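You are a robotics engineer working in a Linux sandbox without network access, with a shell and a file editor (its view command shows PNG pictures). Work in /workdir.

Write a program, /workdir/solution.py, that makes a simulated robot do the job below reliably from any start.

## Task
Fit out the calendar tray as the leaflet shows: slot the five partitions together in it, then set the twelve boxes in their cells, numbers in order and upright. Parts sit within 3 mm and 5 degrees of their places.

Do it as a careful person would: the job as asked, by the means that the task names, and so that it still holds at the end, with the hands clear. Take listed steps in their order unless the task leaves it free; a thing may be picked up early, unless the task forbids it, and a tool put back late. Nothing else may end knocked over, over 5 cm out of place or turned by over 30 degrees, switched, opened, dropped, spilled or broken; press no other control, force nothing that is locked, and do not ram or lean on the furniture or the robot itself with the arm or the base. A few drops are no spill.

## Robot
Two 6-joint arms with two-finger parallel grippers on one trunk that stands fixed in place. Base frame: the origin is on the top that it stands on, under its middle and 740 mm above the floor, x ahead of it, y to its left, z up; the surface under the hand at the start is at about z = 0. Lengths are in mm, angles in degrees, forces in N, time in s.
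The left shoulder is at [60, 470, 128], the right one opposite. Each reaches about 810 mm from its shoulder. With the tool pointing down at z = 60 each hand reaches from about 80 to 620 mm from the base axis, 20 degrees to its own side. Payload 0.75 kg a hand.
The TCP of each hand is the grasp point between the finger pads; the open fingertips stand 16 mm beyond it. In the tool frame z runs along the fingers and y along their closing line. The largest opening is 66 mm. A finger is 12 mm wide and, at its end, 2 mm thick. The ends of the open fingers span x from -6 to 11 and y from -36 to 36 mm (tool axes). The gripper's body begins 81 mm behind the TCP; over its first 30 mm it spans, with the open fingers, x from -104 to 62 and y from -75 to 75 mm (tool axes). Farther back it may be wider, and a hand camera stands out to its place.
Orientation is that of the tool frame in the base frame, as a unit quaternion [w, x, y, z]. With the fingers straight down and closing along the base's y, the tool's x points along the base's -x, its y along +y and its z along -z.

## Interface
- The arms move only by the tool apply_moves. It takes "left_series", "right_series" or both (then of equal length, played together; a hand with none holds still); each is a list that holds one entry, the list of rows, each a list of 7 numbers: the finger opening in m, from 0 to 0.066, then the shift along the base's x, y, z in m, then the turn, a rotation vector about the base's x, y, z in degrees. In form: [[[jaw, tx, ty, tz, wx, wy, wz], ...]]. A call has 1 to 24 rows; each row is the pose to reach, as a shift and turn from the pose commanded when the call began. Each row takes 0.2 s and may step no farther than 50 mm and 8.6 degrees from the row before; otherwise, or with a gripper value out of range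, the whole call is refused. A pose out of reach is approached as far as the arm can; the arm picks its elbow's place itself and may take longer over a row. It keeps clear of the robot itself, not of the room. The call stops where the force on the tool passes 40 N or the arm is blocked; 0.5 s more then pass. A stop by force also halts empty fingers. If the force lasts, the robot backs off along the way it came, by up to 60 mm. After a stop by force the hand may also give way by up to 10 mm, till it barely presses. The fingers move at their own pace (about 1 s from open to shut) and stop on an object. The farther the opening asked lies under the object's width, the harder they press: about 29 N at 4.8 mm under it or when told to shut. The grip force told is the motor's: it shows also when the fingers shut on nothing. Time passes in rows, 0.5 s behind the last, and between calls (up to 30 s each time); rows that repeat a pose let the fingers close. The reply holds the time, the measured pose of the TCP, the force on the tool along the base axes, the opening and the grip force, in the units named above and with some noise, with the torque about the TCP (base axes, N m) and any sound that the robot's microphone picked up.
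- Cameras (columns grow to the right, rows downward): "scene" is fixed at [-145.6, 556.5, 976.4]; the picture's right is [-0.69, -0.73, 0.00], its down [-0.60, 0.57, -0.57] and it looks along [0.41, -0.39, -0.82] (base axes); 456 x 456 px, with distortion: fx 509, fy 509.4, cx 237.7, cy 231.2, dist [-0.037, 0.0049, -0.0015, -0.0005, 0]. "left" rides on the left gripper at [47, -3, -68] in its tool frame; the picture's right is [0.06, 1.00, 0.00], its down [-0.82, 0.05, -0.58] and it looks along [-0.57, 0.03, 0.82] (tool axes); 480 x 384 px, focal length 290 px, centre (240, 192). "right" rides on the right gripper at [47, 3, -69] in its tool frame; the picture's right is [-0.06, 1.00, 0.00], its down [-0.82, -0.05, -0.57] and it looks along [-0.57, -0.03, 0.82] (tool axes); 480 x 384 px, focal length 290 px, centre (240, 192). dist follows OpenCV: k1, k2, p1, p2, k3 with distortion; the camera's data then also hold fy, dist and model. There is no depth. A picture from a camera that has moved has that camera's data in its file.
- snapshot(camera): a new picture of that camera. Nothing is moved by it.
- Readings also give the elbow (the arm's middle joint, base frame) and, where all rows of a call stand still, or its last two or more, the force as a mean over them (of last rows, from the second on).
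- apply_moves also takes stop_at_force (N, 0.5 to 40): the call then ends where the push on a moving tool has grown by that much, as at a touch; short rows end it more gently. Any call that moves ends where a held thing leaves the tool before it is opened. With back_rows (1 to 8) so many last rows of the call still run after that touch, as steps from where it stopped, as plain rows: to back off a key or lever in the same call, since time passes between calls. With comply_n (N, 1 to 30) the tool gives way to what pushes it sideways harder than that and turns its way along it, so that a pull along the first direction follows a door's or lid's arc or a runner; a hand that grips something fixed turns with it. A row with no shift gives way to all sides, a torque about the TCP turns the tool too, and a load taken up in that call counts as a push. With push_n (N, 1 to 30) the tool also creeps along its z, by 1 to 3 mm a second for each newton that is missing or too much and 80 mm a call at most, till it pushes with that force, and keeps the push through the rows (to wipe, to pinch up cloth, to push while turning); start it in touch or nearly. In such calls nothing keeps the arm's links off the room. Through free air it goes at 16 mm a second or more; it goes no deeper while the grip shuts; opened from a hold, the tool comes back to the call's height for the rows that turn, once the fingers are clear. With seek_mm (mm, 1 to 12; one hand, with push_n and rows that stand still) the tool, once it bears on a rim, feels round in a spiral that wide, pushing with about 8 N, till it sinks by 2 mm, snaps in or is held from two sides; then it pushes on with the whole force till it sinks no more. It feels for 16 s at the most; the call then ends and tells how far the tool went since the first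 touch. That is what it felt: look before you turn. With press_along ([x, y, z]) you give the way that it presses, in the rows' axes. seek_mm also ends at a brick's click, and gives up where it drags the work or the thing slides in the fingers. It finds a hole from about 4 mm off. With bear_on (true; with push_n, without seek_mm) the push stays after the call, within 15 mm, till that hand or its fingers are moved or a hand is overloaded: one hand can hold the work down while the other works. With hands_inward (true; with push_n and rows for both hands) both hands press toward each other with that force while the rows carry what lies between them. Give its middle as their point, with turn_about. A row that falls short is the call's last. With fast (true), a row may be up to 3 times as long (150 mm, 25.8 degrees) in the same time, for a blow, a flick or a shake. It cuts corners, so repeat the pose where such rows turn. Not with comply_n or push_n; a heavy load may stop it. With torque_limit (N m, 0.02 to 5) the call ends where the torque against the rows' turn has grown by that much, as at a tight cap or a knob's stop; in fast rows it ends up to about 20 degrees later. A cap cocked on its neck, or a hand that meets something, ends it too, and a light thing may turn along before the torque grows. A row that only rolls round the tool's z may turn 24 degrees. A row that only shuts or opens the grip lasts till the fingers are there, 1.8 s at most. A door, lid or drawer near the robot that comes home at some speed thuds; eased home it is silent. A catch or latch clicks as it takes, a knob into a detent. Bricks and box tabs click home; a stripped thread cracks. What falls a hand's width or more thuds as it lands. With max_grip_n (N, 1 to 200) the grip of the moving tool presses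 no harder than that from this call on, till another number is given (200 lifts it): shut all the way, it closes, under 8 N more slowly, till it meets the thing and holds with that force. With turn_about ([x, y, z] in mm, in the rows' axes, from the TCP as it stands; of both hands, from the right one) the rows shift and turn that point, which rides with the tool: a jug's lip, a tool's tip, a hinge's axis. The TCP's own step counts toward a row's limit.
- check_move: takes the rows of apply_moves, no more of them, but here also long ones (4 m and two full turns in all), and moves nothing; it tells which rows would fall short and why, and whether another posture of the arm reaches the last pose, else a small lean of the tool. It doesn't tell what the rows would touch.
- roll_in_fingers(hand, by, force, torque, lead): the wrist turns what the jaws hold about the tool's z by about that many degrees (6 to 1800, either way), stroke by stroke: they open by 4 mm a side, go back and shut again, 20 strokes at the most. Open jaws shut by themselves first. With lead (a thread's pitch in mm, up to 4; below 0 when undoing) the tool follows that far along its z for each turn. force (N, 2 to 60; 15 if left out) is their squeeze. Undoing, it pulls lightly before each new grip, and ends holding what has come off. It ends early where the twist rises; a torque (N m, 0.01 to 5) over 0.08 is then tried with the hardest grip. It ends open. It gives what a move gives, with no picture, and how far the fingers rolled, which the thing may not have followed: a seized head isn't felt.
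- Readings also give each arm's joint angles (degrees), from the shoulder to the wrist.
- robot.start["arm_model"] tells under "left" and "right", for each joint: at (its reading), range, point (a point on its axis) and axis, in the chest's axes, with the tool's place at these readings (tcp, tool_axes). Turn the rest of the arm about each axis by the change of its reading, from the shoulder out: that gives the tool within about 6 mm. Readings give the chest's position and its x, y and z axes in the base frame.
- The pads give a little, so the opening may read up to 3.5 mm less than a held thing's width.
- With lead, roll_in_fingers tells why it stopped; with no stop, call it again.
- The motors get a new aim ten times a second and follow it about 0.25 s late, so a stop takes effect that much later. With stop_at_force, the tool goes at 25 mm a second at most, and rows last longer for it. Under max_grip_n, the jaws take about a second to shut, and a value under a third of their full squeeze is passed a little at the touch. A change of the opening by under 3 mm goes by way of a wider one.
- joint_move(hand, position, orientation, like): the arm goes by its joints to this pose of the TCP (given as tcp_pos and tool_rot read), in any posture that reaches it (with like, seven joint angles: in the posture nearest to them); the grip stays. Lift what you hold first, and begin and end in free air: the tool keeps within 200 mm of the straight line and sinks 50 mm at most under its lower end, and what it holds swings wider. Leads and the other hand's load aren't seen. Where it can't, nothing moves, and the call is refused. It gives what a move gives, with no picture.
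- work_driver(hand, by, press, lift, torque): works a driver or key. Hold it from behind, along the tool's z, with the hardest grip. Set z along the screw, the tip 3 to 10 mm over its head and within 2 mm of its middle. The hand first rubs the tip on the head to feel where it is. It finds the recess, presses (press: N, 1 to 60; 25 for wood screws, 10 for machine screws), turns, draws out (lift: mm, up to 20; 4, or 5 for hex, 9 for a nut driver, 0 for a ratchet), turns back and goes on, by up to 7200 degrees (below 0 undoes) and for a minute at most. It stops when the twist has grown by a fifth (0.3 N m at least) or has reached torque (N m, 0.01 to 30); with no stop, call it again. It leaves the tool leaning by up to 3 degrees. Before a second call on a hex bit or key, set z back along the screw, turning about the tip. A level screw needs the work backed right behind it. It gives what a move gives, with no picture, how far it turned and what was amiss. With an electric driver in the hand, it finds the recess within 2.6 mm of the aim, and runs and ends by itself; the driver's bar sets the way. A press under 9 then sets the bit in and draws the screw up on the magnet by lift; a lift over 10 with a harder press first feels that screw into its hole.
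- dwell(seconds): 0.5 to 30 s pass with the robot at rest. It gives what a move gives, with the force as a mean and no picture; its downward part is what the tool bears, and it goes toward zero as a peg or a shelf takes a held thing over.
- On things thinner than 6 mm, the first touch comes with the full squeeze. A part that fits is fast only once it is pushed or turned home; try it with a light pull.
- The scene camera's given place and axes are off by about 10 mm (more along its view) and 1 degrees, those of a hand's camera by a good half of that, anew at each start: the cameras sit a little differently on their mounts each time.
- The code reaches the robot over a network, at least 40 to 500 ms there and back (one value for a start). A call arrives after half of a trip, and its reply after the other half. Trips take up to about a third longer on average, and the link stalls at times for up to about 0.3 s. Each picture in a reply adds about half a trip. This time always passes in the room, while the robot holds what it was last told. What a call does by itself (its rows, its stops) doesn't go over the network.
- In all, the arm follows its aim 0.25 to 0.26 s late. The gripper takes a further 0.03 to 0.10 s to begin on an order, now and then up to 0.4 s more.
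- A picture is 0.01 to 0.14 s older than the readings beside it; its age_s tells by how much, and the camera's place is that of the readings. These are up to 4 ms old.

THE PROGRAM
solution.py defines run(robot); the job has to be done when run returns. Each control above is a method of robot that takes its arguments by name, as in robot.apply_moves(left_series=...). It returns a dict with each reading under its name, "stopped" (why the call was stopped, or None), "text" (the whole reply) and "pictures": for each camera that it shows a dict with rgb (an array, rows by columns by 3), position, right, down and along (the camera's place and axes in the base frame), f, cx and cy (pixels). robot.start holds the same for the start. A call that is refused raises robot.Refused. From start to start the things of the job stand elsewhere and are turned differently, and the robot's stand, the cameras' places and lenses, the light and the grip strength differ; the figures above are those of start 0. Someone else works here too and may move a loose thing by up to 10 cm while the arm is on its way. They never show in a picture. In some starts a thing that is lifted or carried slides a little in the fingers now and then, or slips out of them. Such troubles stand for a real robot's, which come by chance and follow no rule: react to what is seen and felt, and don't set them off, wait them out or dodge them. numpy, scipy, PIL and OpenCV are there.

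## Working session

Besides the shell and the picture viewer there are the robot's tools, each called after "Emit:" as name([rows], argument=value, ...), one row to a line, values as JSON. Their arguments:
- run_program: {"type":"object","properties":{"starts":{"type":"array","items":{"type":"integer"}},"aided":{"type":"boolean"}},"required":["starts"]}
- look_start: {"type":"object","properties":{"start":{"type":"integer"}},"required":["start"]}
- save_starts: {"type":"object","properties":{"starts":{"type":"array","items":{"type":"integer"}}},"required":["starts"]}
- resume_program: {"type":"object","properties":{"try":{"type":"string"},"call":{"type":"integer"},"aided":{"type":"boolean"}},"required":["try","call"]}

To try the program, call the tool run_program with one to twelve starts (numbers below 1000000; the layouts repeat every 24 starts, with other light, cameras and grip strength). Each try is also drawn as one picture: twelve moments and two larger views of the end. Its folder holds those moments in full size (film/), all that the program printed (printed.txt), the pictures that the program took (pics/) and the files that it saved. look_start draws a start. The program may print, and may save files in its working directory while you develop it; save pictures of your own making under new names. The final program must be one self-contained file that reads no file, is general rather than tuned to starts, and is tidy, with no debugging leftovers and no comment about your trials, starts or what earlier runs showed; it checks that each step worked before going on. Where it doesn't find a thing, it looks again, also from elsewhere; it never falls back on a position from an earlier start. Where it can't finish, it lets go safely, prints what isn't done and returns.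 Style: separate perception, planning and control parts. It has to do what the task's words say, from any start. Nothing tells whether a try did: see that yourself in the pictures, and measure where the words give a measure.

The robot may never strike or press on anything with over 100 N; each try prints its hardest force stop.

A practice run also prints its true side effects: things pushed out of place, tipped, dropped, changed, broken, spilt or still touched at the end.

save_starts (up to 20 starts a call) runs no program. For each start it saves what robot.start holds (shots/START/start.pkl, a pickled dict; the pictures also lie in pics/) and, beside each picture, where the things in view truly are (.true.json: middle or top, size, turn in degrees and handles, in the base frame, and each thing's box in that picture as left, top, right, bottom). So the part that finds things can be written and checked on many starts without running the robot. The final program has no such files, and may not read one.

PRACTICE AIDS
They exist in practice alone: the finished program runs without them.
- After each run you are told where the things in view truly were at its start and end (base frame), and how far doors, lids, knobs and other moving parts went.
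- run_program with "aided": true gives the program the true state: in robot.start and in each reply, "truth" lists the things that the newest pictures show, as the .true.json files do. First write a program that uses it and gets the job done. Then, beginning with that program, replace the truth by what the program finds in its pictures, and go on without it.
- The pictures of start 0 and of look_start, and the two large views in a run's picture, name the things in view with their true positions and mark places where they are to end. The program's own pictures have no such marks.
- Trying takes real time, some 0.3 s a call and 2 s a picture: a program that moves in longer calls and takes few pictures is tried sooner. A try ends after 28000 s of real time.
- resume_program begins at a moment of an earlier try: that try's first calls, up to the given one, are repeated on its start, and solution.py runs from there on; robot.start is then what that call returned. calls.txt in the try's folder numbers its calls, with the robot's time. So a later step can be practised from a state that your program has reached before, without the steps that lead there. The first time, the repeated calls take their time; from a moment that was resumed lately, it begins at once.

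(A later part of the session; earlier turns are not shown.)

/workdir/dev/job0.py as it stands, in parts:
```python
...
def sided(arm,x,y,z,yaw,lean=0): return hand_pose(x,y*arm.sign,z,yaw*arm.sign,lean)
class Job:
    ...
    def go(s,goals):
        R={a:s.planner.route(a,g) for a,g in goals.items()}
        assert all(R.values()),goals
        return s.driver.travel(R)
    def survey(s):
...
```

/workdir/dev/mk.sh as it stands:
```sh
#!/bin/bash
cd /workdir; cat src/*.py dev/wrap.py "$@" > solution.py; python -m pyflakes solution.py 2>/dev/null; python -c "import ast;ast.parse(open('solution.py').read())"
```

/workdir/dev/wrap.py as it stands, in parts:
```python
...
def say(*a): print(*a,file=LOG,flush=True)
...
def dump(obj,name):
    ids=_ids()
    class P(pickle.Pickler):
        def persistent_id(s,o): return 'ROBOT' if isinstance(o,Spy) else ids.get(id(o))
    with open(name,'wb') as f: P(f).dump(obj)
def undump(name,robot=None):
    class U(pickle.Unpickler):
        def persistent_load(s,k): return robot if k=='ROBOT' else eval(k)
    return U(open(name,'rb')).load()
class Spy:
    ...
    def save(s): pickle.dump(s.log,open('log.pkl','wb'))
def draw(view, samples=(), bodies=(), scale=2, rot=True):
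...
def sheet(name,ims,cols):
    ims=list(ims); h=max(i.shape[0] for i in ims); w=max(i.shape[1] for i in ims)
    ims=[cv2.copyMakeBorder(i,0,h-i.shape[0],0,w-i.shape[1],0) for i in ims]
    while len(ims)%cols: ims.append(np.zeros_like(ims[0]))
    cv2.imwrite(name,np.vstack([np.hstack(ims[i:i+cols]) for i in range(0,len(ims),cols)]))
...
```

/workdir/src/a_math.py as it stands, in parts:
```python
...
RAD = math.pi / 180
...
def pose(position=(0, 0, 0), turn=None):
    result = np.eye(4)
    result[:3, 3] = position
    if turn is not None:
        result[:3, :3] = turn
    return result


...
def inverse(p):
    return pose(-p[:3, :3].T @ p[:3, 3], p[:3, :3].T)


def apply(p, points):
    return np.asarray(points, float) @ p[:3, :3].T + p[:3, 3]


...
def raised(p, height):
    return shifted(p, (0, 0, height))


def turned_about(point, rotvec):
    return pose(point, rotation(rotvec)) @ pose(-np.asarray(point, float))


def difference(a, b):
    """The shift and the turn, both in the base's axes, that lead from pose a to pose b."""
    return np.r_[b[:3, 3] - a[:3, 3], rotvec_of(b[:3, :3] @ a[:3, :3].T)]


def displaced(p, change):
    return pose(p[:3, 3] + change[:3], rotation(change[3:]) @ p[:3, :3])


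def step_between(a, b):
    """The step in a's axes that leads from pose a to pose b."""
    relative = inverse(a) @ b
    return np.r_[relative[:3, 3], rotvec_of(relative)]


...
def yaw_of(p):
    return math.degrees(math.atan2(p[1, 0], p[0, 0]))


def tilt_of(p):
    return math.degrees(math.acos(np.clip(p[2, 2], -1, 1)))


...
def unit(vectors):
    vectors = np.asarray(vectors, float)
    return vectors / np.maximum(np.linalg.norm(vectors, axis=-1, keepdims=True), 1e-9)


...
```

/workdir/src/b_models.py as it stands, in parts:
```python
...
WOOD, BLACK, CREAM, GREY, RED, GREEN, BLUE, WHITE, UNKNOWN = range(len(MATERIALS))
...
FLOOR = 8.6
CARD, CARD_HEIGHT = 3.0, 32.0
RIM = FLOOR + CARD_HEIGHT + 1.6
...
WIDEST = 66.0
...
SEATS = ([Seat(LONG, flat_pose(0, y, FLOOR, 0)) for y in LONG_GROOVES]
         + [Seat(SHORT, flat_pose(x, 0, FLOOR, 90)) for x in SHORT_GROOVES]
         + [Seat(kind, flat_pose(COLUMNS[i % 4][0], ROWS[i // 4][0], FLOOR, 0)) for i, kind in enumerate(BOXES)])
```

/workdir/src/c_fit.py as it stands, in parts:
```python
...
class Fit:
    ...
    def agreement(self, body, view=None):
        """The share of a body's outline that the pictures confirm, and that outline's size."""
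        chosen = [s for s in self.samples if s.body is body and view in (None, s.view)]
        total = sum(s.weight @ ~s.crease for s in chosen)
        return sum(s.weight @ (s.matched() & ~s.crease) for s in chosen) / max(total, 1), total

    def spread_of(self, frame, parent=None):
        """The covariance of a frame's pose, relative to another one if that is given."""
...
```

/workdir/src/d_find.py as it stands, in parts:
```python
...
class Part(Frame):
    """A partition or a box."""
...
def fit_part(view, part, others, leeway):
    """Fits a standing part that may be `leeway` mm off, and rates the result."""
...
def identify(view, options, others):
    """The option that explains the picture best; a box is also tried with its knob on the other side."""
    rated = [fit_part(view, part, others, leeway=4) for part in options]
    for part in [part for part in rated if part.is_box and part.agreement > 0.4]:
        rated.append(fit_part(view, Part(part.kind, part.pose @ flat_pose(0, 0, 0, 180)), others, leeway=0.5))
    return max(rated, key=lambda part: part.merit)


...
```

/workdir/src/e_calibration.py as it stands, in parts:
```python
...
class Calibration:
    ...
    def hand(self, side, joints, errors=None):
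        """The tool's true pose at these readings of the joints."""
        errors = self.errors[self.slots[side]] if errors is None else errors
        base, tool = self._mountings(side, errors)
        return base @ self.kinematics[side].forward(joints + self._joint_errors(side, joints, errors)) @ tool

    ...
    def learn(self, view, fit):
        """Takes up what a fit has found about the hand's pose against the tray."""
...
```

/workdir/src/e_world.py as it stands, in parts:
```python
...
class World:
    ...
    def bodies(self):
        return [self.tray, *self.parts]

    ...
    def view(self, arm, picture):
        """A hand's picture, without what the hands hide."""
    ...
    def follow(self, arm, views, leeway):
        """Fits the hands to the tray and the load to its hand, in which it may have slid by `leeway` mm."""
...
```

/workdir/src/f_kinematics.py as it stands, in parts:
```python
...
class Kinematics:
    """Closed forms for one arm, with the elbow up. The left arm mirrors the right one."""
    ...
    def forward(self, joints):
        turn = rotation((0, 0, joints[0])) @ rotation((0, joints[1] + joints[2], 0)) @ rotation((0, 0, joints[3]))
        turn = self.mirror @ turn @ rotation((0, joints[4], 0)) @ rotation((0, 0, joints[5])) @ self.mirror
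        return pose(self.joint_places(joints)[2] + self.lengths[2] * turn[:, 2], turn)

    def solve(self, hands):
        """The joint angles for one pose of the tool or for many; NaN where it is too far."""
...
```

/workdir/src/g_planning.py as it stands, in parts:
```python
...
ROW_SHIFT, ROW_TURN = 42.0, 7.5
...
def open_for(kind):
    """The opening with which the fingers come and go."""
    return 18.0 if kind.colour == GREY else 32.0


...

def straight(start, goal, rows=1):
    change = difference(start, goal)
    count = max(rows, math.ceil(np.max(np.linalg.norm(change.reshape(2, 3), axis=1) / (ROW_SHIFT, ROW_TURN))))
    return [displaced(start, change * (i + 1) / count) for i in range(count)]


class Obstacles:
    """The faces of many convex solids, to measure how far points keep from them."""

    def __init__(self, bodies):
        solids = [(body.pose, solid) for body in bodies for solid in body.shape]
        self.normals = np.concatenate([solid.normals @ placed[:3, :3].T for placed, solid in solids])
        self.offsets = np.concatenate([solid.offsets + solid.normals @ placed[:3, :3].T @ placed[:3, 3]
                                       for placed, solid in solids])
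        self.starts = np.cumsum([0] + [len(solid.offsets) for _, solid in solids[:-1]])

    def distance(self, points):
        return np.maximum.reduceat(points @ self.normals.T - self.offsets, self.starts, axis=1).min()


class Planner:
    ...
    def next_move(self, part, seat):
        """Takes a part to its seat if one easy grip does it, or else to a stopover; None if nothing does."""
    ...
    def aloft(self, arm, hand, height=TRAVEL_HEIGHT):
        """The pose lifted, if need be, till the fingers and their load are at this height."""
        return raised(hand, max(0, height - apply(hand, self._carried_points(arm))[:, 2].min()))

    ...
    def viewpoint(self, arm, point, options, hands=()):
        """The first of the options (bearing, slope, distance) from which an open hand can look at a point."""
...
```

```bash
cd /workdir; cat > src/h_control.py <<'E'


# =====================================================================================
# Control
# =====================================================================================

def tool_pose(reply, side):
    w, x, y, z = reply[f"{side}_tool_rot"]
    return pose(reply[f"{side}_tcp_pos"], Rotation.from_quat([x, y, z, w]).as_matrix())


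def camera_pose(picture):
    axes = np.array([picture["right"], picture["down"], picture["along"]]).T
    return pose(picture["position"], Rotation.from_matrix(axes).as_matrix())


class Arm:
    """One arm: what it reads, where it is meant to be, what it was told for that, and what it holds."""

    def __init__(self, side, start):
        self.side, self.sign = side, 1 if side == "right" else -1
        self.kinematics = Kinematics(start["arm_model"][side], start["chest position"])
        self.read, self.opening = tool_pose(start, side), start[f"{side}_opening"]
        self.given_mount = inverse(self.read) @ camera_pose(start["pictures"][side])
        self.mount, self.tint = self.given_mount, 0
        self.jaw, self.heading, self.bias = WIDEST, np.zeros(6), np.zeros(6)
        self.load = self.grip = None
        self.resume()

    @property
    def joints(self):
        return self.kinematics.solve(self.read)

    def resume(self):
        """Goes on from where the arm stands, when its last command isn't known."""
        self.meant = self.read
        self.told = self.command_for(self.read)

    def command_for(self, goal):
        """The command under which the arm moves on to a pose, in spite of its joints' sag and friction."""
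        joints = self.kinematics.solve(goal)
        change = joints - self.kinematics.solve(self.meant)
        self.meant, self.heading = goal, np.where(np.abs(change) > 0.03, np.sign(change), self.heading)
        lever = math.sin(RAD * (joints[1] + self.kinematics.crank)) + math.sin(RAD * (joints[1] + joints[2]))
        sag = np.array([0, 0.9 * lever - 0.1, 0.33, 0, 0.05, 0])
        play = np.array([0.1, 0.23 + 0.6 * lever, 0.45, 0.12, 0.18, 0.15])
        return displaced(self.kinematics.forward(joints - sag + play * self.heading), self.bias)

    def learn_bias(self, gain):
        """Takes up a share of the miss that the arm shows in free air."""
        miss = gain * difference(self.read, self.meant)
        self.bias, self.meant = self.bias + miss, displaced(self.meant, -miss)

    def row(self, command):
        change = difference(self.told, command)
        return [self.jaw / 1000, *(change[:3] / 1000).tolist(), *change[3:].tolist()]


class Driver:
    """Moves the arms and takes the pictures."""

    ROWS_A_CALL = 20

    def __init__(self, robot, world):
        self.robot, self.world = robot, world

    def snapshot(self, arm):
        picture = self.robot.snapshot(camera=arm.side)["pictures"][arm.side]
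        arm.read = camera_pose(picture) @ inverse(arm.given_mount)
        return picture

    def look(self, arm):
        return self.world.view(arm, self.snapshot(arm))

    def _play(self, paths, **options):
        """Runs arms through poses in terms of their readings; gives the reason if that was stopped."""
        commands = {}
        for arm, path in paths.items():
            corners = [arm.told, *(arm.command_for(goal) for goal in path)]
            commands[arm] = [row for a, b in zip(corners, corners[1:]) for row in straight(a, b)]
        count = max(len(rows) for rows in commands.values())
        for first in range(0, count, self.ROWS_A_CALL):
            series = {}
            for arm, rows in commands.items():
                rows = (rows + rows[-1:] * count)[first:min(first + self.ROWS_A_CALL, count)]
                series[f"{arm.side}_series"], arm.told = [[arm.row(row) for row in rows]], rows[-1]
            reply = self.robot.apply_moves(**series, **options)
            for arm in self.world.arms:
                arm.read, arm.opening = tool_pose(reply, arm.side), reply[f"{arm.side}_opening"]
            if reply["stopped"]:
                for arm in paths:
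                    arm.resume()
                return reply["stopped"]
        return None

    def _reading_for(self, arm, hand):
        return arm.kinematics.forward(self.world.calibration.joints(arm.side, hand))

    def meant(self, arm):
        """The true pose that the hand is meant to have."""
        return self.world.calibration.hand(arm.side, arm.kinematics.solve(arm.meant))

    def travel(self, routes):
        """Takes arms through free air along routes of true poses."""
        stopped = self._play({arm: [self._reading_for(arm, hand) for hand in route + route[-1:]]
                              for arm, route in routes.items()})
        for arm in routes:
            arm.learn_bias(0.8)
        return stopped

    def glide(self, arm, hands, pace=3.0, **options):
        """Takes a hand through true poses by `pace` mm a row; it may bear on things."""
        corners = [arm.meant, *(self._reading_for(arm, hand) for hand in hands)]
        rows = [row for a, b in zip(corners, corners[1:]) for row in straight(a, b, pace)]
        return self._play({arm: rows}, **options)

    def home_in(self, arm, hand, heights):
        """Comes down over a true pose through these heights, and corrects the aim at each."""
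        for height in heights:
            stopped = self.glide(arm, [raised(hand, height)])
            if stopped:
                return stopped
            arm.learn_bias(0.6)
        return None

    def set_jaw(self, arm, opening):
        arm.jaw = opening
        return self._play({arm: [arm.meant] * 3})
E
python - <<'E'
p='/workdir/src/g_planning.py'; s=open(p).read()
s=s.replace('''def straight(start, goal, rows=1):
    change = difference(start, goal)
    count = max(rows, math.ceil(np.max(np.linalg.norm(change.reshape(2, 3), axis=1) / (ROW_SHIFT, ROW_TURN))))
''','''def straight(start, goal, pace=ROW_SHIFT):
    """The rows from one pose to another, `pace` mm long at most and with turns to match."""
    change = difference(start, goal)
    limits = pace, min(ROW_TURN, pace / 3)
    count = max(1, math.ceil(np.max(np.linalg.norm(change.reshape(2, 3), axis=1) / limits)))
''')
s=s.replace('''class Obstacles:''','''def entry_path(kind, target, toward):
    """A part's poses on its way into the tray, the first just over it and the last well inside.

    It goes in with one end or corner first, a little short of the wall, then leans on
    that wall and comes level, so that the wall and not the aim decides where it lands.
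    """
    box = kind.colour != GREY
    way = np.sign(apply(inverse(target), toward)) * (1, box, 0)
    tilt, short_by, lean_on, depth = (6, 2.0, 3.0, 4.0) if box else (math.degrees(12 / kind.size[0]), 1.2, 2.5, 6.0)
    lip = CARD_HEIGHT if box else RIM - FLOOR
    stages = [(-short_by, lip + 4, 1), (-short_by, lip - 2, 1), (lean_on, lip - depth, 1),
              (lean_on, lip - depth - 2, 0), (lean_on / 2, lip - depth - 8, 0)]
    axis = np.cross((0, 0, 1), unit(way))
    return [target @ pose(way * along + (0, 0, height)) @ turned_about(way * kind.size / 2, axis * tilt * share)
            for along, height, share in stages]


class Obstacles:''')
open(p,'w').write(s)
E
cat > dev/e6.py <<'E'
def show(name,views,fit=None,bodies=()):
    sheet(name+'.png',[draw(v,fit.samples if fit else (),bodies,scale=2) for v in views],len(views))
_play=Driver._play
def play(s,paths,**kw):
    r=_play(s,paths,**kw)
    for a in paths: say(f'   [{s.robot.n}] {a.side[0]} at',a.read[:3,3],'miss',difference(a.meant,a.read),'F',np.round(s.robot.last[a.side+'_force']).astype(int),a.opening)
    return r
Driver._play=play
def pick(j,move,part):
    w,d,pl=j.world,j.driver,j.planner; arm=move.arm
    others=[b for b in w.bodies() if b is not part]; arm.jaw=66
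    if not part.is_box:
        opts=[(yaw_of(part.pose)+b,sl,230) for sl in (55,65) for b in (90,-90,60,-60,120,-120)]
        j.go({arm:next(pl.viewpoint(arm,part.middle,opts))}); v=d.look(arm); p0=part.pose
        if part.seat is None: part.pose=identify(v,[Part(part.kind,part.pose@pose((x,0,0))) for x in (0,-15,15,-30,30)],others).pose
        fit_part(v,part,others,2); say('side look',step_between(p0,part.pose),part.agreement); show(f'{d.robot.n}side',[v],None,[part])
    j.go({arm:pl.aloft(arm,part.pose@move.grip)}); v=d.look(arm); p0=part.pose
    fit_part(v,part,others,3); say('hover look',step_between(p0,part.pose),part.agreement); show(f'{d.robot.n}hover',[v],None,[part])
    assert part.agreement>.5
    arm.jaw=open_for(part.kind)
    goal=part.pose@move.grip
    d.home_in(arm,goal,(28,18,6)); d.glide(arm,[goal])
    d.set_jaw(arm,0)
    arm.load=part; arm.grip=inverse(part.pose)@w.hand(arm); part.seat=None
    d.glide(arm,[raised(goal,10)]); d.glide(arm,[raised(goal,36)],pace=6)
def sight(j,arm,other,target,leeway=3):
    w,d=j.world,j.driver; part=arm.load
    V=[d.look(a) for a in (arm,other) if a]; g0=arm.grip
    f=w.follow(arm,V,leeway)
    say('follow',np.array([f.agreement(b,v) for v in V for b in (part,w.tray)]).ravel(),*[step_between(w.hand(a),v.carrier.pose) for a,v in zip((arm,other),V)])
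    for v in V: w.calibration.learn(v,f)
    arm.grip=inverse(part.pose)@w.hand(arm); say(' grip change',step_between(inverse(g0),inverse(arm.grip)),'vs target',step_between(target,part.pose),'sd',np.sqrt(np.diag(f.spread_of(part))))
    show(f'{d.robot.n}follow',V,f)
def place(j,move):
    w,d,pl=j.world,j.driver,j.planner; arm=move.arm; part=arm.load; other=None
    path=entry_path(part.kind,move.target,arm.kinematics.shoulder)
    hover=pl.aloft(arm,path[0]@arm.grip); j.go({arm:hover})
    if not part.is_box:
        other=[a for a in j.arms if a is not arm][0]; mid=apply(move.target,(0,0,45)); other.jaw=66
        opts=[(yaw_of(move.target)+b,sl,ds) for ds in (240,280,320) for sl in (45,35) for b in (60,-60,120,-120,45,-45,135,-135,30,-30,150,-150)]
        j.go({other:next(pl.viewpoint(other,mid,opts,[hover,path[0]@arm.grip,move.target@arm.grip]))})
    d.home_in(arm,path[0]@arm.grip,(12,))
    sight(j,arm,other,raised(path[0],12))
    d.home_in(arm,path[0]@arm.grip,(5,0))
    say('entry',step_between(path[0],w.hand(arm)@inverse(arm.grip)))
    for p in path[1:]:
        d.glide(arm,[p@arm.grip],pace=2); say(' at',step_between(move.target,w.hand(arm)@inverse(arm.grip)))
    d.glide(arm,[raised(move.target,-3)@arm.grip]); say('down',step_between(move.target,w.hand(arm)@inverse(arm.grip)))
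    sight(j,arm,other,move.target,1)
    d.set_jaw(arm,open_for(part.kind)); arm.load=None; part.seat=move.seat; part.pose=move.target
    d.glide(arm,[raised(d.meant(arm),12)]); d.glide(arm,[raised(d.meant(arm),25)],pace=6); arm.jaw=66
    if other: j.go({other:sided(other,250,-350,240,0)})
def fill(j,seat):
    w,pl=j.world,j.planner
    part=[p for p in w.parts if p.kind is seat.kind and p.seat is None][0]
    while part.seat is not seat:
        move=pl.next_move(part,seat); say('==',part.kind.name,move.arm.side,'direct' if move.seat is seat else 'stopover',move.grip[:3,3],round(180-tilt_of(move.grip)))
        other=[a for a in j.arms if a is not move.arm][0]; park=sided(other,250,-350,240,0)
        if np.linalg.norm(w.hand(other)[:3,3]-park[:3,3])>30: j.go({other:park})
        pick(j,move,part); place(j,move)
def run(robot):
    r=Spy(robot); j=Job(r)
    try:
        j.survey(); dump((r.n,j),'ck_survey.pkl')
        for k,seat in enumerate(SEATS[:2]):
            fill(j,seat); dump((r.n,j),f'ck{k}.pkl'); print(k,'calls',r.n)
    finally: r.save()
E
dev/mk.sh dev/job0.py dev/e6.py
```

```text
(no output)
```

Emit:
run_program(starts=[0,2], aided=true)

```text
start 0: the program ran to its end; ended at 210 s after 107 calls; force stops 0; side effects: none; picture: runs/013_start0/film.png
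truly, at the start (base frame, mm): long partition middle [440.0, 395.0, 21.0], turned -102.0 degrees; long partition middle [475.0, 388.0, 21.0], turned -102.0 degrees; short partition middle [401.0, -223.0, 21.0], turned -87.0 degrees; short partition middle [437.0, -221.0, 21.0], turned -87.0 degrees; short partition middle [473.0, -219.0, 21.0], turned -87.0 degrees; number one box middle [474.0, -67.0, 26.0], turned 38.0 degrees; number two box middle [245.0, 292.0, 26.0], turned 142.0 degrees; number three box middle [511.0, -353.0, 26.0], turned 52.0 degrees; number four box middle [226.0, -267.0, 26.0], turned 1.0 degrees; number five box middle [161.0, 117.0, 26.0], turned 85.0 degrees; number six box middle [302.0, -155.0, 26.0], turned -115.0 degrees; number seven box middle [461.0, 219.0, 26.0], turned 120.0 degrees; number eight box middle [485.0, 26.0, 26.0], turned 174.0 degrees; number nine box middle [131.0, -87.0, 26.0], turned -97.0 degrees; number ten box middle [232.0, 442.0, 26.0], turned -118.0 degrees; number eleven box middle [370.0, -355.0, 26.0], turned 74.0 degrees
truly, at the end (base frame, mm): long partition middle [349.0, 71.0, 26.0], turned 90.0 degrees; long partition middle [303.0, 70.0, 26.0], turned 90.0 degrees; short partition middle [401.0, -223.0, 21.0], turned -87.0 degrees; short partition middle [437.0, -221.0, 21.0], turned -87.0 degrees; short partition middle [473.0, -219.0, 21.0], turned -87.0 degrees; number one box middle [474.0, -67.0, 26.0], turned 38.0 degrees; number three box middle [511.0, -353.0, 26.0], turned 52.0 degrees; number four box middle [226.0, -267.0, 26.0], turned 1.0 degrees; number five box middle [161.0, 117.0, 26.0], turned 85.0 degrees; number six box middle [302.0, -155.0, 26.0], turned -115.0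 degrees; number seven box middle [461.0, 219.0, 26.0], turned 120.0 degrees; number eight box middle [485.0, 26.0, 26.0], turned 174.0 degrees; number nine box middle [131.0, -87.0, 26.0], turned -97.0 degrees; number ten box middle [232.0, 442.0, 26.0], turned -118.0 degrees; number eleven box middle [370.0, -355.0, 26.0], turned 74.0 degrees; number twelve box middle [69.0, 119.0, 26.0], turned 42.0 degrees
0 calls 75
1 calls 107

start 2: the program ran to its end; ended at 214 s after 106 calls; force stops 0; side effects: none; picture: runs/013_start2/film.png
truly, at the start (base frame, mm): long partition middle [353.0, 231.0, 21.0], turned -62.0 degrees; long partition middle [385.0, 248.0, 21.0], turned -62.0 degrees; short partition middle [364.0, -303.0, 21.0], turned -85.0 degrees; short partition middle [399.0, -301.0, 21.0], turned -85.0 degrees; short partition middle [435.0, -298.0, 21.0], turned -85.0 degrees; number one box middle [97.0, -86.0, 26.0], turned -90.0 degrees; number two box middle [187.0, 146.0, 26.0], turned 155.0 degrees; number three box middle [114.0, -234.0, 26.0], turned -147.0 degrees; number four box middle [522.0, -344.0, 26.0], turned 2.0 degrees; number five box middle [522.0, 243.0, 26.0], turned 6.0 degrees; number six box middle [384.0, -445.0, 26.0], turned -74.0 degrees; number seven box middle [334.0, 448.0, 26.0], turned 115.0 degrees; number eight box middle [133.0, 51.0, 26.0], turned -126.0 degrees; number nine box middle [475.0, -166.0, 26.0], turned 49.0 degrees; number ten box middle [206.0, 396.0, 26.0], turned 179.0 degrees; number eleven box middle [198.0, -224.0, 26.0], turned -104.0 degrees
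truly, at the end (base frame, mm): long partition middle [348.0, -29.0, 26.0], turned 90.0 degrees; long partition middle [301.0, -29.0, 26.0], turned 90.0 degrees; short partition middle [364.0, -303.0, 21.0], turned -85.0 degrees; short partition middle [399.0, -301.0, 21.0], turned -85.0 degrees; short partition middle [435.0, -298.0, 21.0], turned -85.0 degrees; number one box middle [97.0, -86.0, 26.0], turned -90.0 degrees; number two box middle [187.0, 146.0, 26.0], turned 155.0 degrees; number three box middle [114.0, -234.0, 26.0], turned -147.0 degrees; number four box middle [522.0, -344.0, 26.0], turned 2.0 degrees; number five box middle [522.0, 243.0, 26.0], turned 6.0 degrees; number six box middle [384.0, -445.0, 26.0], turned -74.0 degrees; number seven box middle [334.0, 448.0, 26.0], turned 115.0 degrees; number eight box middle [133.0, 51.0, 26.0], turned -126.0 degrees; number ten box middle [206.0, 396.0, 26.0], turned 179.0 degrees; number eleven box middle [198.0, -224.0, 26.0], turned -104.0 degrees; number twelve box middle [101.0, 214.0, 26.0], turned 159.0 degrees
0 calls 75
1 calls 106
```

```bash
cd /workdir; sed -n '/^==/,$p' runs/013_start0/dev.txt | cut -c1-200 | head -60; grep -E "^(entry| at|down| grip)" runs/013_start2/dev.txt | cut -c1-160
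```

```text
== long partition left direct [-11.23   0.    34.7 ] 5
   [45] l at [376.8 409.3 159.8] miss [ 1.08 -2.46  0.38 -0.21 -0.    0.04] F [1 0 3] 65.9
side look [-0.59  0.24 -2.    0.07 -0.03 -0.06] 0.8710491775850141
   [47] l at [438.7 388.  100.1] miss [ 1.19  3.62 -0.06 -0.44 -0.16  0.02] F [-8  0 -1] 65.9
hover look [-0.11 -0.09  0.71 -0.03 -0.03  0.03] 1.0
   [49] l at [437.4 383.6  67.3] miss [-0.23 -0.65 -0.4  -0.15  0.18  0.05] F [2 0 3] 18.5
   [50] l at [437.8 383.9  57.1] miss [ 0.15 -0.36 -0.56 -0.16  0.19  0.18] F [ 1 -1  3] 18.5
   [51] l at [438.8 383.2  45.1] miss [ 1.12 -1.08 -0.5   0.21 -0.11 -0.32] F [2 0 3] 18.5
   [52] l at [437.6 384.   40.3] miss [-0.09 -0.29  0.72  0.05  0.08 -0.18] F [ 1 -1  2] 18.5
   [53] l at [437.9 384.2  39.8] miss [ 0.21 -0.09  0.22 -0.12 -0.07 -0.17] F [2 0 8] 2.1
   [54] l at [436.8 385.   50.6] miss [-0.87  0.73  0.98 -0.01  0.18  0.16] F [-1  0 -5] 2.1
   [55] l at [436.3 386.   75.2] miss [-1.31  1.75 -0.53  0.02  0.17  0.23] F [-1  0 -5] 2.1
   [57] l at [345.9  85.7 123.1] miss [-1.73  1.99 -1.37  0.59 -0.42  0.32] F [-5  8 -2] 2.1
   [59] r at [433.4 -61.8 187.5] miss [ 3.96  0.41 -1.16 -0.06 -0.31 -0.32] F [-8 -7 -4] 66.0
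   [60] l at [345.9  82.3 101.2] miss [-1.74 -1.31  0.5   0.16 -0.17 -0.31] F [-2  2  1] 2.1
follow [  0.99  65.43   0.98 263.5    0.92  78.69   0.85 253.01] [-0.25  0.22  0.03  0.03 -0.04  0.05] [-0.2   0.16 -0.27  0.04  0.06 -0.07]
 grip change [-0.5  -0.19  0.32  0.09  0.05 -0.03] vs target [ 0.65 -2.32 -1.03  0.02  0.31 -0.41] sd [0.19 0.18 0.23 0.33 0.17 0.06]
   [63] l at [348.8  82.4  94.5] miss [ 1.12 -1.14  1.13 -0.01  0.16 -0.05] F [ 2 -2  3] 2.1
   [64] l at [348.2  83.6  88.7] miss [ 0.52  0.08  0.34 -0.01  0.16  0.1 ] F [ 1 -2  3] 2.1
entry [-0.06  0.45  0.34 -0.15 -0.01  0.11]
   [65] l at [350.   84.7  82.3] miss [ 2.32  1.2  -0.05  0.16 -0.32  0.08] F [ 2 -3  4] 2.1
 at [-0.24  2.53 37.55  0.33 -3.    0.06]
   [66] l at [348.7  85.6  81.8] miss [ 1.01 -1.57  3.46 -0.33 -0.48 -0.26] F [  6 -11   2] 2.1
 at [-0.87  1.23 37.15  0.47 -3.48 -0.28]
   [67] l at [348.3  83.6  74.6] miss [ 0.7  -1.6   3.67 -0.75 -0.47 -0.34] F [-5  4  1] 2.1
 at [-0.44  0.89 29.43  0.46 -0.74 -0.35]
   [68] l at [347.9  82.6  68.1] miss [ 0.31 -1.34  3.18 -0.66 -0.87 -0.37] F [ 0 -3  5] 2.1
 at [ 0.52  0.72 22.95  0.86 -0.67 -0.39]
   [69] l at [348.5  81.   51.9] miss [ 0.91 -1.64  9.62 -0.92 -0.95 -0.18] F [ 1 -2  4] 2.2
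down [ 2.24  1.4   6.83  0.94 -0.92 -0.19]
follow [  0.98  65.98   0.93 155.95   1.    39.3    0.78 251.19] [ 0.47 -0.21  0.39  0.21 -0.05  0.01] [-1.36  0.3   0.2   0.03  0.2  -0.02]
 grip change [ 0.2   0.12  0.51  0.01 -0.14  0.11] vs target [ 0.04  0.22 -0.2   0.44 -0.54 -0.02] sd [0.3  0.21 0.32 0.37 0.32 0.09]
   [72] l at [348.  82.  45.] miss [ 0.41 -0.64  2.72 -0.6  -0.62 -0.08] F [ 2 -4  0] 17.9
   [73] l at [347.5  83.9  54.3] miss [-0.08  1.22 -0.    0.05 -0.3  -0.05] F [ 0  1 -4] 17.9
   [74] l at [347.9  83.6  78.6] miss [ 0.35  0.83 -0.75  0.07 -0.32  0.18] F [ 0  0 -3] 17.9
   [75] r at [ 246.8 -353.8  244.1] miss [-1.36  0.75  1.74  0.08  0.43  0.2 ] F [4 2 2] 66.0
== long partition left direct [-11.23   0.    34.7 ] 5
   [76] l at [410.6 405.8 159.5] miss [-0.09  1.08 -0.03 -0.11  0.19  0.15] F [ 8 -2  2] 65.9
side look [-0.88  0.88 -2.05  0.08  0.    0.34] 0.8906281136670192
   [78] l at [472.2 378.3 100.1] miss [ 0.48  1.24 -0.08 -0.36  0.1   0.12] F [-6  2 -1] 65.9
hover look [ 0.61 -0.25  0.73 -0.05 -0.05  0.05] 1.0
   [80] l at [472.9 378.2  68.9] miss [ 0.74  0.61  0.92 -0.19  0.08  0.15] F [2 1 3] 18.5
   [81] l at [472.2 378.1  58.9] miss [ 0.01  0.5   0.95 -0.11  0.16  0.28] F [2 1 2] 18.5
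   [82] l at [470.4 377.5  44. ] miss [-1.82 -0.11 -1.9  -0.06 -0.1  -0.06] F [-2  0  1] 18.5
   [83] l at [470.  377.3  38.2] miss [-2.24 -0.31 -1.68 -0.02  0.54 -0.27] F [-3  0  1] 18.5
   [84] l at [470.2 377.5  38.1] miss [-2.04 -0.11 -1.78 -0.02  0.54 -0.27] F [-6  1  3] 1.8
   [85] l at [472.1 376.7  50.4] miss [-0.11 -0.91  0.48 -0.06 -0.12 -0.37] F [ 0  0 -4] 1.8
   [86] l at [472.9 376.9  75.7] miss [ 0.77 -0.69 -0.3  -0.04 -0.13 -0.47] F [-1  0 -4] 1.8
   [88] l at [304.5  83.  123.8] miss [ 1.6  -0.86  0.91  0.42 -0.5  -0.26] F [-4  5 -1] 1.8
   [90] r at [384.3 -63.1 186.2] miss [ 1.05 -0.09 -2.01 -0.05 -0.36 -0.32] F [-7 -6 -2] 66.0
   [91] l at [301.6  82.2  98.9] miss [-1.34 -1.55 -0.23  0.09 -0.32 -0.65] F [ 1 -2  2] 1.8
follow [  0.98  79.36   1.   226.93   0.89  83.83   0.85 175.17] [ 0.15 -0.19 -0.1   0.05 -0.02 -0.  ] [-0.07 -0.    0.31 -0.03 -0.01  0.  ]
 grip change [-0.88  2.28  0.2   0.64  0.09 -0.12] vs target [ 0.36  0.48 -0.19  1.09  0.32 -0.9 ] sd [0.23 0.11 0.21 0.17 0.17 0.06]
   [94] l at [300.3  82.4  91.3] miss [-0.79 -0.6  -0.32  0.35 -0.11 -0.24] F [ 0 -1  3] 1.8
   [95] l at [300.7  82.9  85.9] miss [-0.4  -0.08 -0.71 -0.05 -0.04 -0.09] F [ 1 -2  3] 1.8
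entry [ 0.07 -0.41 -0.7   0.03 -0.05 -0.09]
   [96] l at [302.1  83.4  80. ] miss [ 0.99  0.44 -0.6  -0.14  0.04  0.06] F [ 1 -1  2] 1.8
 at [ 0.66  0.97 37.03 -0.05 -3.29  0.06]
   [97] l at [302.4  84.6  78.8] miss [ 1.27 -2.02  2.21 -0.46 -0.12  0.05] F [ 4 -9  1] 1.8
 at [-0.38  1.34 35.91  0.11 -3.61  0.04]
 grip change [ 0.57  0.12  0.7   0.46 -0.2   0.11] vs target [ 0.2  -0.31  0.89  0.23 -0.62  0.41] sd [0.31 0.17 0.35 0.18 0.2  0.07]
entry [ 0.31 -1.01 -1.48  0.22  0.04 -0.38]
 at [ 1.67 -0.66 40.7  -0.02 -3.36 -0.31]
 at [-1.21 -0.35 39.34  0.13 -3.53 -0.24]
 at [-0.76  0.26 30.64  0.08 -0.69 -0.11]
 at [-0.95  0.49 22.17  0.16 -0.45 -0.13]
down [ 0.03  0.42  0.75  0.23 -0.38 -0.03]
 grip change [ 0.19 -0.01  0.43 -0.12 -0.04  0.16] vs target [ 0.56 -0.27  0.77  0.13 -0.35  0.14] sd [0.31 0.13 0.37 0.19 0.25 0.09]
 grip change [-0.29  0.51 -0.44  0.47  0.15 -0.02] vs target [-1.05  1.39 -1.96  0.4  -0.25  0.26] sd [0.22 0.08 0.25 0.13 0.16 0.05]
entry [-0.16 -1.12 -0.7  -0.33  0.15 -0.08]
 at [ 0.54  0.32 36.04  0.24 -3.09 -0.25]
 at [-0.58  0.18 37.27  0.25 -3.57 -0.58]
 at [-0.66  0.1  30.18  0.28 -0.82 -0.37]
 at [-0.75  0.91 22.16  0.19 -0.41 -0.14]
down [-0.3   1.32 -0.32  0.25 -0.18  0.05]
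 grip change [ 0.41  0.05  1.05 -0.16  0.2   0.21] vs target [-0.35  0.36 -0.03  0.42 -0.02  0.23] sd [0.21 0.06 0.25 0.14 0.18 0.06]
```

```bash
cd /workdir; python - <<'E'
s=open('/workdir/dev/e6.py').read()
open('/workdir/dev/job1.py','w').write(s[:s.index('def run(')])
E
cat > dev/e8.py <<'E'
def run(robot):
    r=Spy(robot); r.n,j=undump('/workdir/runs/013_start0/ck1.pkl',r)
    try:
        for k in (2,3,4,5,6,7,8):
            fill(j,SEATS[k]); dump((r.n,j),f'ck{k}.pkl'); print(k,'calls',r.n)
    finally: r.save()
E
dev/mk.sh dev/job0.py dev/job1.py dev/e8.py
```

```text
(no output)
```

Emit:
resume_program(try="013_start0", call=107, aided=true)

```text
start 0: the program crashed; ended at 554 s after 163 calls; force stops 0; side effects: none; picture: runs/014_start0/film.png
truly, at the start (base frame, mm): long partition middle [440.0, 395.0, 21.0], turned -102.0 degrees; long partition middle [475.0, 388.0, 21.0], turned -102.0 degrees; short partition middle [401.0, -223.0, 21.0], turned -87.0 degrees; short partition middle [437.0, -221.0, 21.0], turned -87.0 degrees; short partition middle [473.0, -219.0, 21.0], turned -87.0 degrees; number one box middle [474.0, -67.0, 26.0], turned 38.0 degrees; number two box middle [245.0, 292.0, 26.0], turned 142.0 degrees; number three box middle [511.0, -353.0, 26.0], turned 52.0 degrees; number four box middle [226.0, -267.0, 26.0], turned 1.0 degrees; number five box middle [161.0, 117.0, 26.0], turned 85.0 degrees; number six box middle [302.0, -155.0, 26.0], turned -115.0 degrees; number seven box middle [461.0, 219.0, 26.0], turned 120.0 degrees; number eight box middle [485.0, 26.0, 26.0], turned 174.0 degrees; number nine box middle [131.0, -87.0, 26.0], turned -97.0 degrees; number ten box middle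 [232.0, 442.0, 26.0], turned -118.0 degrees; number eleven box middle [370.0, -355.0, 26.0], turned 74.0 degrees
truly, at the end (base frame, mm): long partition middle [349.0, 71.0, 26.0], turned 90.0 degrees; long partition middle [302.0, 71.0, 26.0], turned 90.0 degrees; short partition middle [326.0, 130.0, 26.0], turned -180.0 degrees; short partition middle [325.0, 12.0, 43.0], turned -180.0 degrees; short partition middle [326.0, 71.0, 26.0], turned 180.0 degrees; number one box middle [191.0, 52.0, 26.0], turned 150.0 degrees; number two box middle [245.0, 292.0, 26.0], turned 142.0 degrees; number three box middle [511.0, -353.0, 26.0], turned 52.0 degrees; number four box middle [226.0, -267.0, 26.0], turned 1.0 degrees; number five box middle [161.0, 117.0, 26.0], turned 85.0 degrees; number six box middle [302.0, -155.0, 26.0], turned -115.0 degrees; number seven box middle [461.0, 219.0, 26.0], turned 120.0 degrees; number eight box middle [485.0, 26.0, 26.0], turned 174.0 degrees; number nine box middle [131.0, -87.0, 26.0], turned -97.0 degrees; number ten box middle [232.0, 442.0, 26.0], turned -118.0 degrees; number eleven box middle [370.0, -355.0, 26.0], turned 74.0 degrees
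2 calls 175
3 calls 210
4 calls 243
Traceback (most recent call last):
  File "solution.py", line 1505, in run
    fill(j,SEATS[k]); dump((r.n,j),f'ck{k}.pkl'); print(k,'calls',r.n)
    ~~~~^^^^^^^^^^^^
  File "solution.py", line 1500, in fill
    pick(j,move,part); place(j,move)
    ~~~~^^^^^^^^^^^^^
  File "solution.py", line 1459, in pick
    assert part.agreement>.5
           ^^^^^^^^^^^^^^^^^
AssertionError
```

```bash
cd /workdir; grep -vE "^   \[[0-9]+\] [lr] at" runs/014_start0/dev.txt | cut -c1-170
```

```text
== short partition right stopover [-3.77  0.   34.7 ] 5
side look [ 0.23 -0.7  -0.24  1.    0.1   0.12] 0.8293725506172341
hover look [ 1.07 -0.02 -0.18  0.   -0.01 -0.02] 1.0
follow [  0.97 101.7    0.93  80.72   0.85  71.07   0.97 201.34] [ 0.1   0.08 -0.04 -0.04 -0.4  -0.07] [-0.61  0.16 -0.27  0.05 -0.04  0.05]
 grip change [-1.76 -0.06 -0.79 -0.01 -0.27  0.04] vs target [-3.66  2.01 -2.32  0.    0.25  0.31] sd [0.24 0.15 0.23 0.17 0.18 0.06]
entry [ 0.43 -1.43 -0.42 -0.37  0.04  0.12]
 at [ 2.05 -0.7  36.95  0.09 -4.62 -0.01]
 at [-0.49 -0.21 37.36  0.44 -4.94 -0.12]
 at [-1.51  1.09 29.45  0.27 -0.53  0.09]
 at [-1.64  0.4  22.77  0.5  -0.3   0.07]
down [-0.17  0.73  1.6   0.49 -0.19  0.14]
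follow [  0.87  79.75   0.95 156.99   1.    40.87   0.93 218.35] [-0.72  0.6   0.91  0.15 -0.09  0.13] [-0.35  0.16  0.16  0.03 -0.06  0.05]
 grip change [-0.14 -0.1   0.51 -0.33  0.02 -0.09] vs target [-0.35  0.2   0.93  0.51 -0.46 -0.08] sd [0.81 0.09 0.22 0.16 0.21 0.06]
== short partition left direct [-3.77  0.   34.7 ] 5
side look [1.02 1.45 1.02 0.16 0.02 0.03] 0.9886792436298937
hover look [ 0.03 -0.5   0.    0.01  0.    0.05] 0.9457481135719065
follow [  0.85  79.64   0.99  76.47   0.71  67.43   0.9  200.85] [ 0.43  1.08 -0.36 -0.08 -0.26  0.08] [ 0.25  0.4  -0.53  0.    0.17 -0.06]
 grip change [-1.01 -0.48 -1.16  0.26 -0.47  0.04] vs target [-1.84  1.85 -1.45  0.25 -0.59 -0.2 ] sd [0.28 0.16 0.24 0.2  0.19 0.07]
entry [-0.18 -1.09 -0.85 -0.05  0.15  0.23]
 at [ 1.09  0.3  37.86 -0.05 -4.39  0.1 ]
 at [-0.65  0.5  34.87 -0.07 -4.5   0.31]
 at [-2.02 -0.28 26.46 -0.26 -0.27  0.11]
 at [-1.23 -0.14 20.44 -0.02  0.08  0.  ]
down [-0.06 -0.58 -0.21 -0.27 -0.01 -0.06]
follow [  0.73  45.02   0.88 152.17   0.97  34.09   0.86 217.65] [ 0.33  0.12  0.15 -0.15 -0.12 -0.08] [ 0.48 -0.21 -0.65  0.04  0.11 -0.05]
 grip change [ 0.37 -0.09  0.8   0.05 -0.13 -0.  ] vs target [ 0.11  0.43 -0.12 -0.19 -0.27  0.02] sd [0.53 0.23 0.23 0.4  0.21 0.08]
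== short partition right direct [-55.23   0.    33.92] 15
side look [-0.44 -0.23 -0.58 -0.13  0.24 -0.11] 0.8991037170622502
hover look [ 0.76 -0.68 -0.07  0.01 -0.    0.2 ] 1.0
follow [  0.99  72.5    0.97 148.49   0.93  49.15   0.88 325.7 ] [ 0.21  0.46  0.86  0.03  0.24 -0.12] [ 0.26  0.65 -0.26 -0.09  0.06 -0.09]
 grip change [-0.4  -0.05  0.4  -0.02  0.09 -0.15] vs target [ 0.38 -2.16 -6.32 -0.75 -0.13  0.38] sd [0.26 0.11 0.31 0.13 0.22 0.07]
entry [ 1.5   1.74  4.58  0.61 -0.24 -0.22]
 at [ 1.26  0.09 37.33  0.38 -4.45 -0.14]
 at [-1.37  0.15 36.72  0.5  -4.44 -0.25]
 at [-0.88 -0.09 29.59  0.6  -0.53 -0.27]
 at [-1.56 -0.59 18.94 -0.27  0.15  0.18]
down [-0.08 -0.31 -0.95  0.11  0.16 -0.18]
follow [  0.94  70.26   0.93  37.22   0.93  29.65   0.88 305.16] [ 0.64 -0.05  0.67 -0.02 -0.22 -0.13] [ 0.14  0.67 -0.17 -0.08  0.05 -0.01]
 grip change [ 0.36  0.02  1.23 -0.07 -0.66  0.01] vs target [ 0.6   0.35  0.27  0.17 -0.25 -0.1 ] sd [0.38 0.1  0.36 0.15 0.37 0.08]
== short partition right direct [-3.77  0.   34.7 ] 5
side look [-0.53 -1.38 -1.19 -0.37  0.18 -0.21] 0.8878209488656775
hover look [ 0.23  0.27 -0.06 -0.   -0.    0.05] 1.0
follow [  0.96 102.94   0.99  81.     0.83  72.19   0.92 191.03] [ 0.59  0.28  0.32 -0.08 -0.11 -0.05] [-0.02  0.66 -0.26 -0.08 -0.03 -0.05]
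 grip change [-0.41  0.44  0.14 -0.06 -0.1   0.07] vs target [-0.97  2.24  0.11  0.   -0.55  0.4 ] sd [0.22 0.09 0.17 0.14 0.16 0.05]
entry [ 0.41 -0.35 -1.11 -0.23  0.08 -0.19]
 at [ 1.41  0.34 38.11 -0.23 -4.23 -0.1 ]
 at [ 0.4   0.5  38.2   0.46 -4.8  -0.09]
 at [ 0.36  1.16 33.33  0.53 -0.72  0.25]
 at [-0.72  0.91 28.32  0.63 -0.38  0.34]
down [-0.47  0.54 20.1   1.32 -0.61  0.33]
follow [  0.76  94.26   0.92 150.82   0.48  52.33   0.91 195.52] [-0.8   0.34  0.28  0.08 -0.03 -0.03] [-0.13 -0.05  0.19 -0.03 -0.09 -0.06]
 grip change [ 0.94 -0.93 -0.34 -1.74 -3.29  0.11] vs target [-0.26 -0.   19.94 -0.11 -4.05  0.39] sd [0.24 0.07 0.25 0.14 0.24 0.06]
== box 1 right stopover [-4.24 10.54 52.74] 10
hover look [ 0.42 -0.7  -0.17  0.13  0.07  0.01] 0.9962838272149777
follow [  0.92 100.78   0.98  86.17] [-0.29 -0.5  -0.09 -0.03  0.13  0.01]
 grip change [-0.41 -0.85  0.08 -0.86  0.11  0.09] vs target [ 0.27  1.51 -1.88 -0.79 -0.07  0.04] sd [0.16 0.36 0.34 0.67 0.2  0.15]
entry [ 0.32  1.24 -0.5   0.31 -0.21  0.08]
 at [ 1.79 -1.53 32.59 -4.05 -4.56  0.18]
 at [-2.33  2.95 31.02 -4.44 -4.13  0.12]
 at [-4.32  1.79 25.14 -0.39  0.1  -0.14]
 at [-1.97 -0.1  21.08 -0.16  0.12 -0.12]
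down [-1.32 -0.94  0.38 -0.53  0.01  0.15]
follow [  0.9  109.25   1.    18.87] [ 0.16 -0.76 -0.03 -0.01 -0.01  0.04]
 grip change [ 0.03  0.11  0.1   0.16  0.08 -0.14] vs target [-0.73 -0.57  0.51 -0.37  0.16  0.  ] sd [0.32 0.33 0.39 0.47 0.26 0.16]
== box 1 left direct [-3.72  9.66 52.9 ] 5
hover look [-1.5  -4.    0.78  0.08  0.28  0.48] 0.3817262018303388
```

```bash
cd /workdir/runs/014_start0; ls *.png | tr '\n' ' '; python - <<'E'
import cv2,numpy as np,glob
F=sorted(glob.glob('*follow.png'),key=lambda s:int(s[:3])); H=sorted(glob.glob('*hover.png'),key=lambda s:int(s[:3]))
a=[cv2.imread(f) for f in (F[-3],F[-2],H[-1])]
cv2.imwrite('/workdir/view/a.png',np.vstack([a[0],np.hstack(a[1:])]))
E
grep -E "\[2(2[89]|3[0-9]|4[0-3])\]" dev.txt | cut -c1-150
```

```text
111side.png 115hover.png 129follow.png 138follow.png 147side.png 149hover.png 162follow.png 171follow.png 179side.png 181hover.png 196follow.png 205follow.png 213side.png 215hover.png 229follow.png 238follow.png 245hover.png 256follow.png 264follow.png 270hover.png film.png    [230] r at [319.4  11.3  90.2] miss [-1.06  1.42 -1.25  0.    0.08 -0.06] F [0 2 2] 1.8
   [231] r at [321.    9.7  85.4] miss [ 0.54 -0.2  -1.05 -0.21  0.08 -0.21] F [1 3 2] 1.8
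   [232] r at [321.   10.4  81. ] miss [ 0.55  0.46  0.55 -0.23  0.2  -0.12] F [-1 -2  1] 1.8
   [233] r at [319.7  10.2  81. ] miss [ 2.92  0.24  4.54  0.47 -0.36 -0.07] F [ 6 10  1] 1.8
   [234] r at [321.8  10.7  76.4] miss [ 2.45  0.82  7.66  0.53 -0.71  0.24] F [ -6 -11   5] 1.8
   [235] r at [320.9  10.4  71.4] miss [ 0.32  0.49  8.66  0.63 -0.37  0.34] F [-2 -2  9] 1.8
   [236] r at [321.    9.7  63.1] miss [-0.77 -0.33 22.98  1.32 -0.59  0.31] F [-6 -8 25] 1.9
   [239] r at [321.7   8.   39.1] miss [-0.07 -2.03 -1.02 -0.3   0.4   0.23] F [-2 -3  1] 18.1
   [240] r at [324.1  11.6  56.8] miss [ 2.31  1.64  4.68  0.52 -0.04  0.19] F [ 1  2 -3] 18.1
   [241] r at [323.5  10.3  82.3] miss [ 1.67  0.47  5.16  0.41 -0.15  0.26] F [ 1  0 -4] 18.1
   [243] l at [248.3 349.8 242. ] miss [-0.13  0.04 -0.99 -0.23  0.55 -0.47] F [ 5 -3  2] 66.0
```

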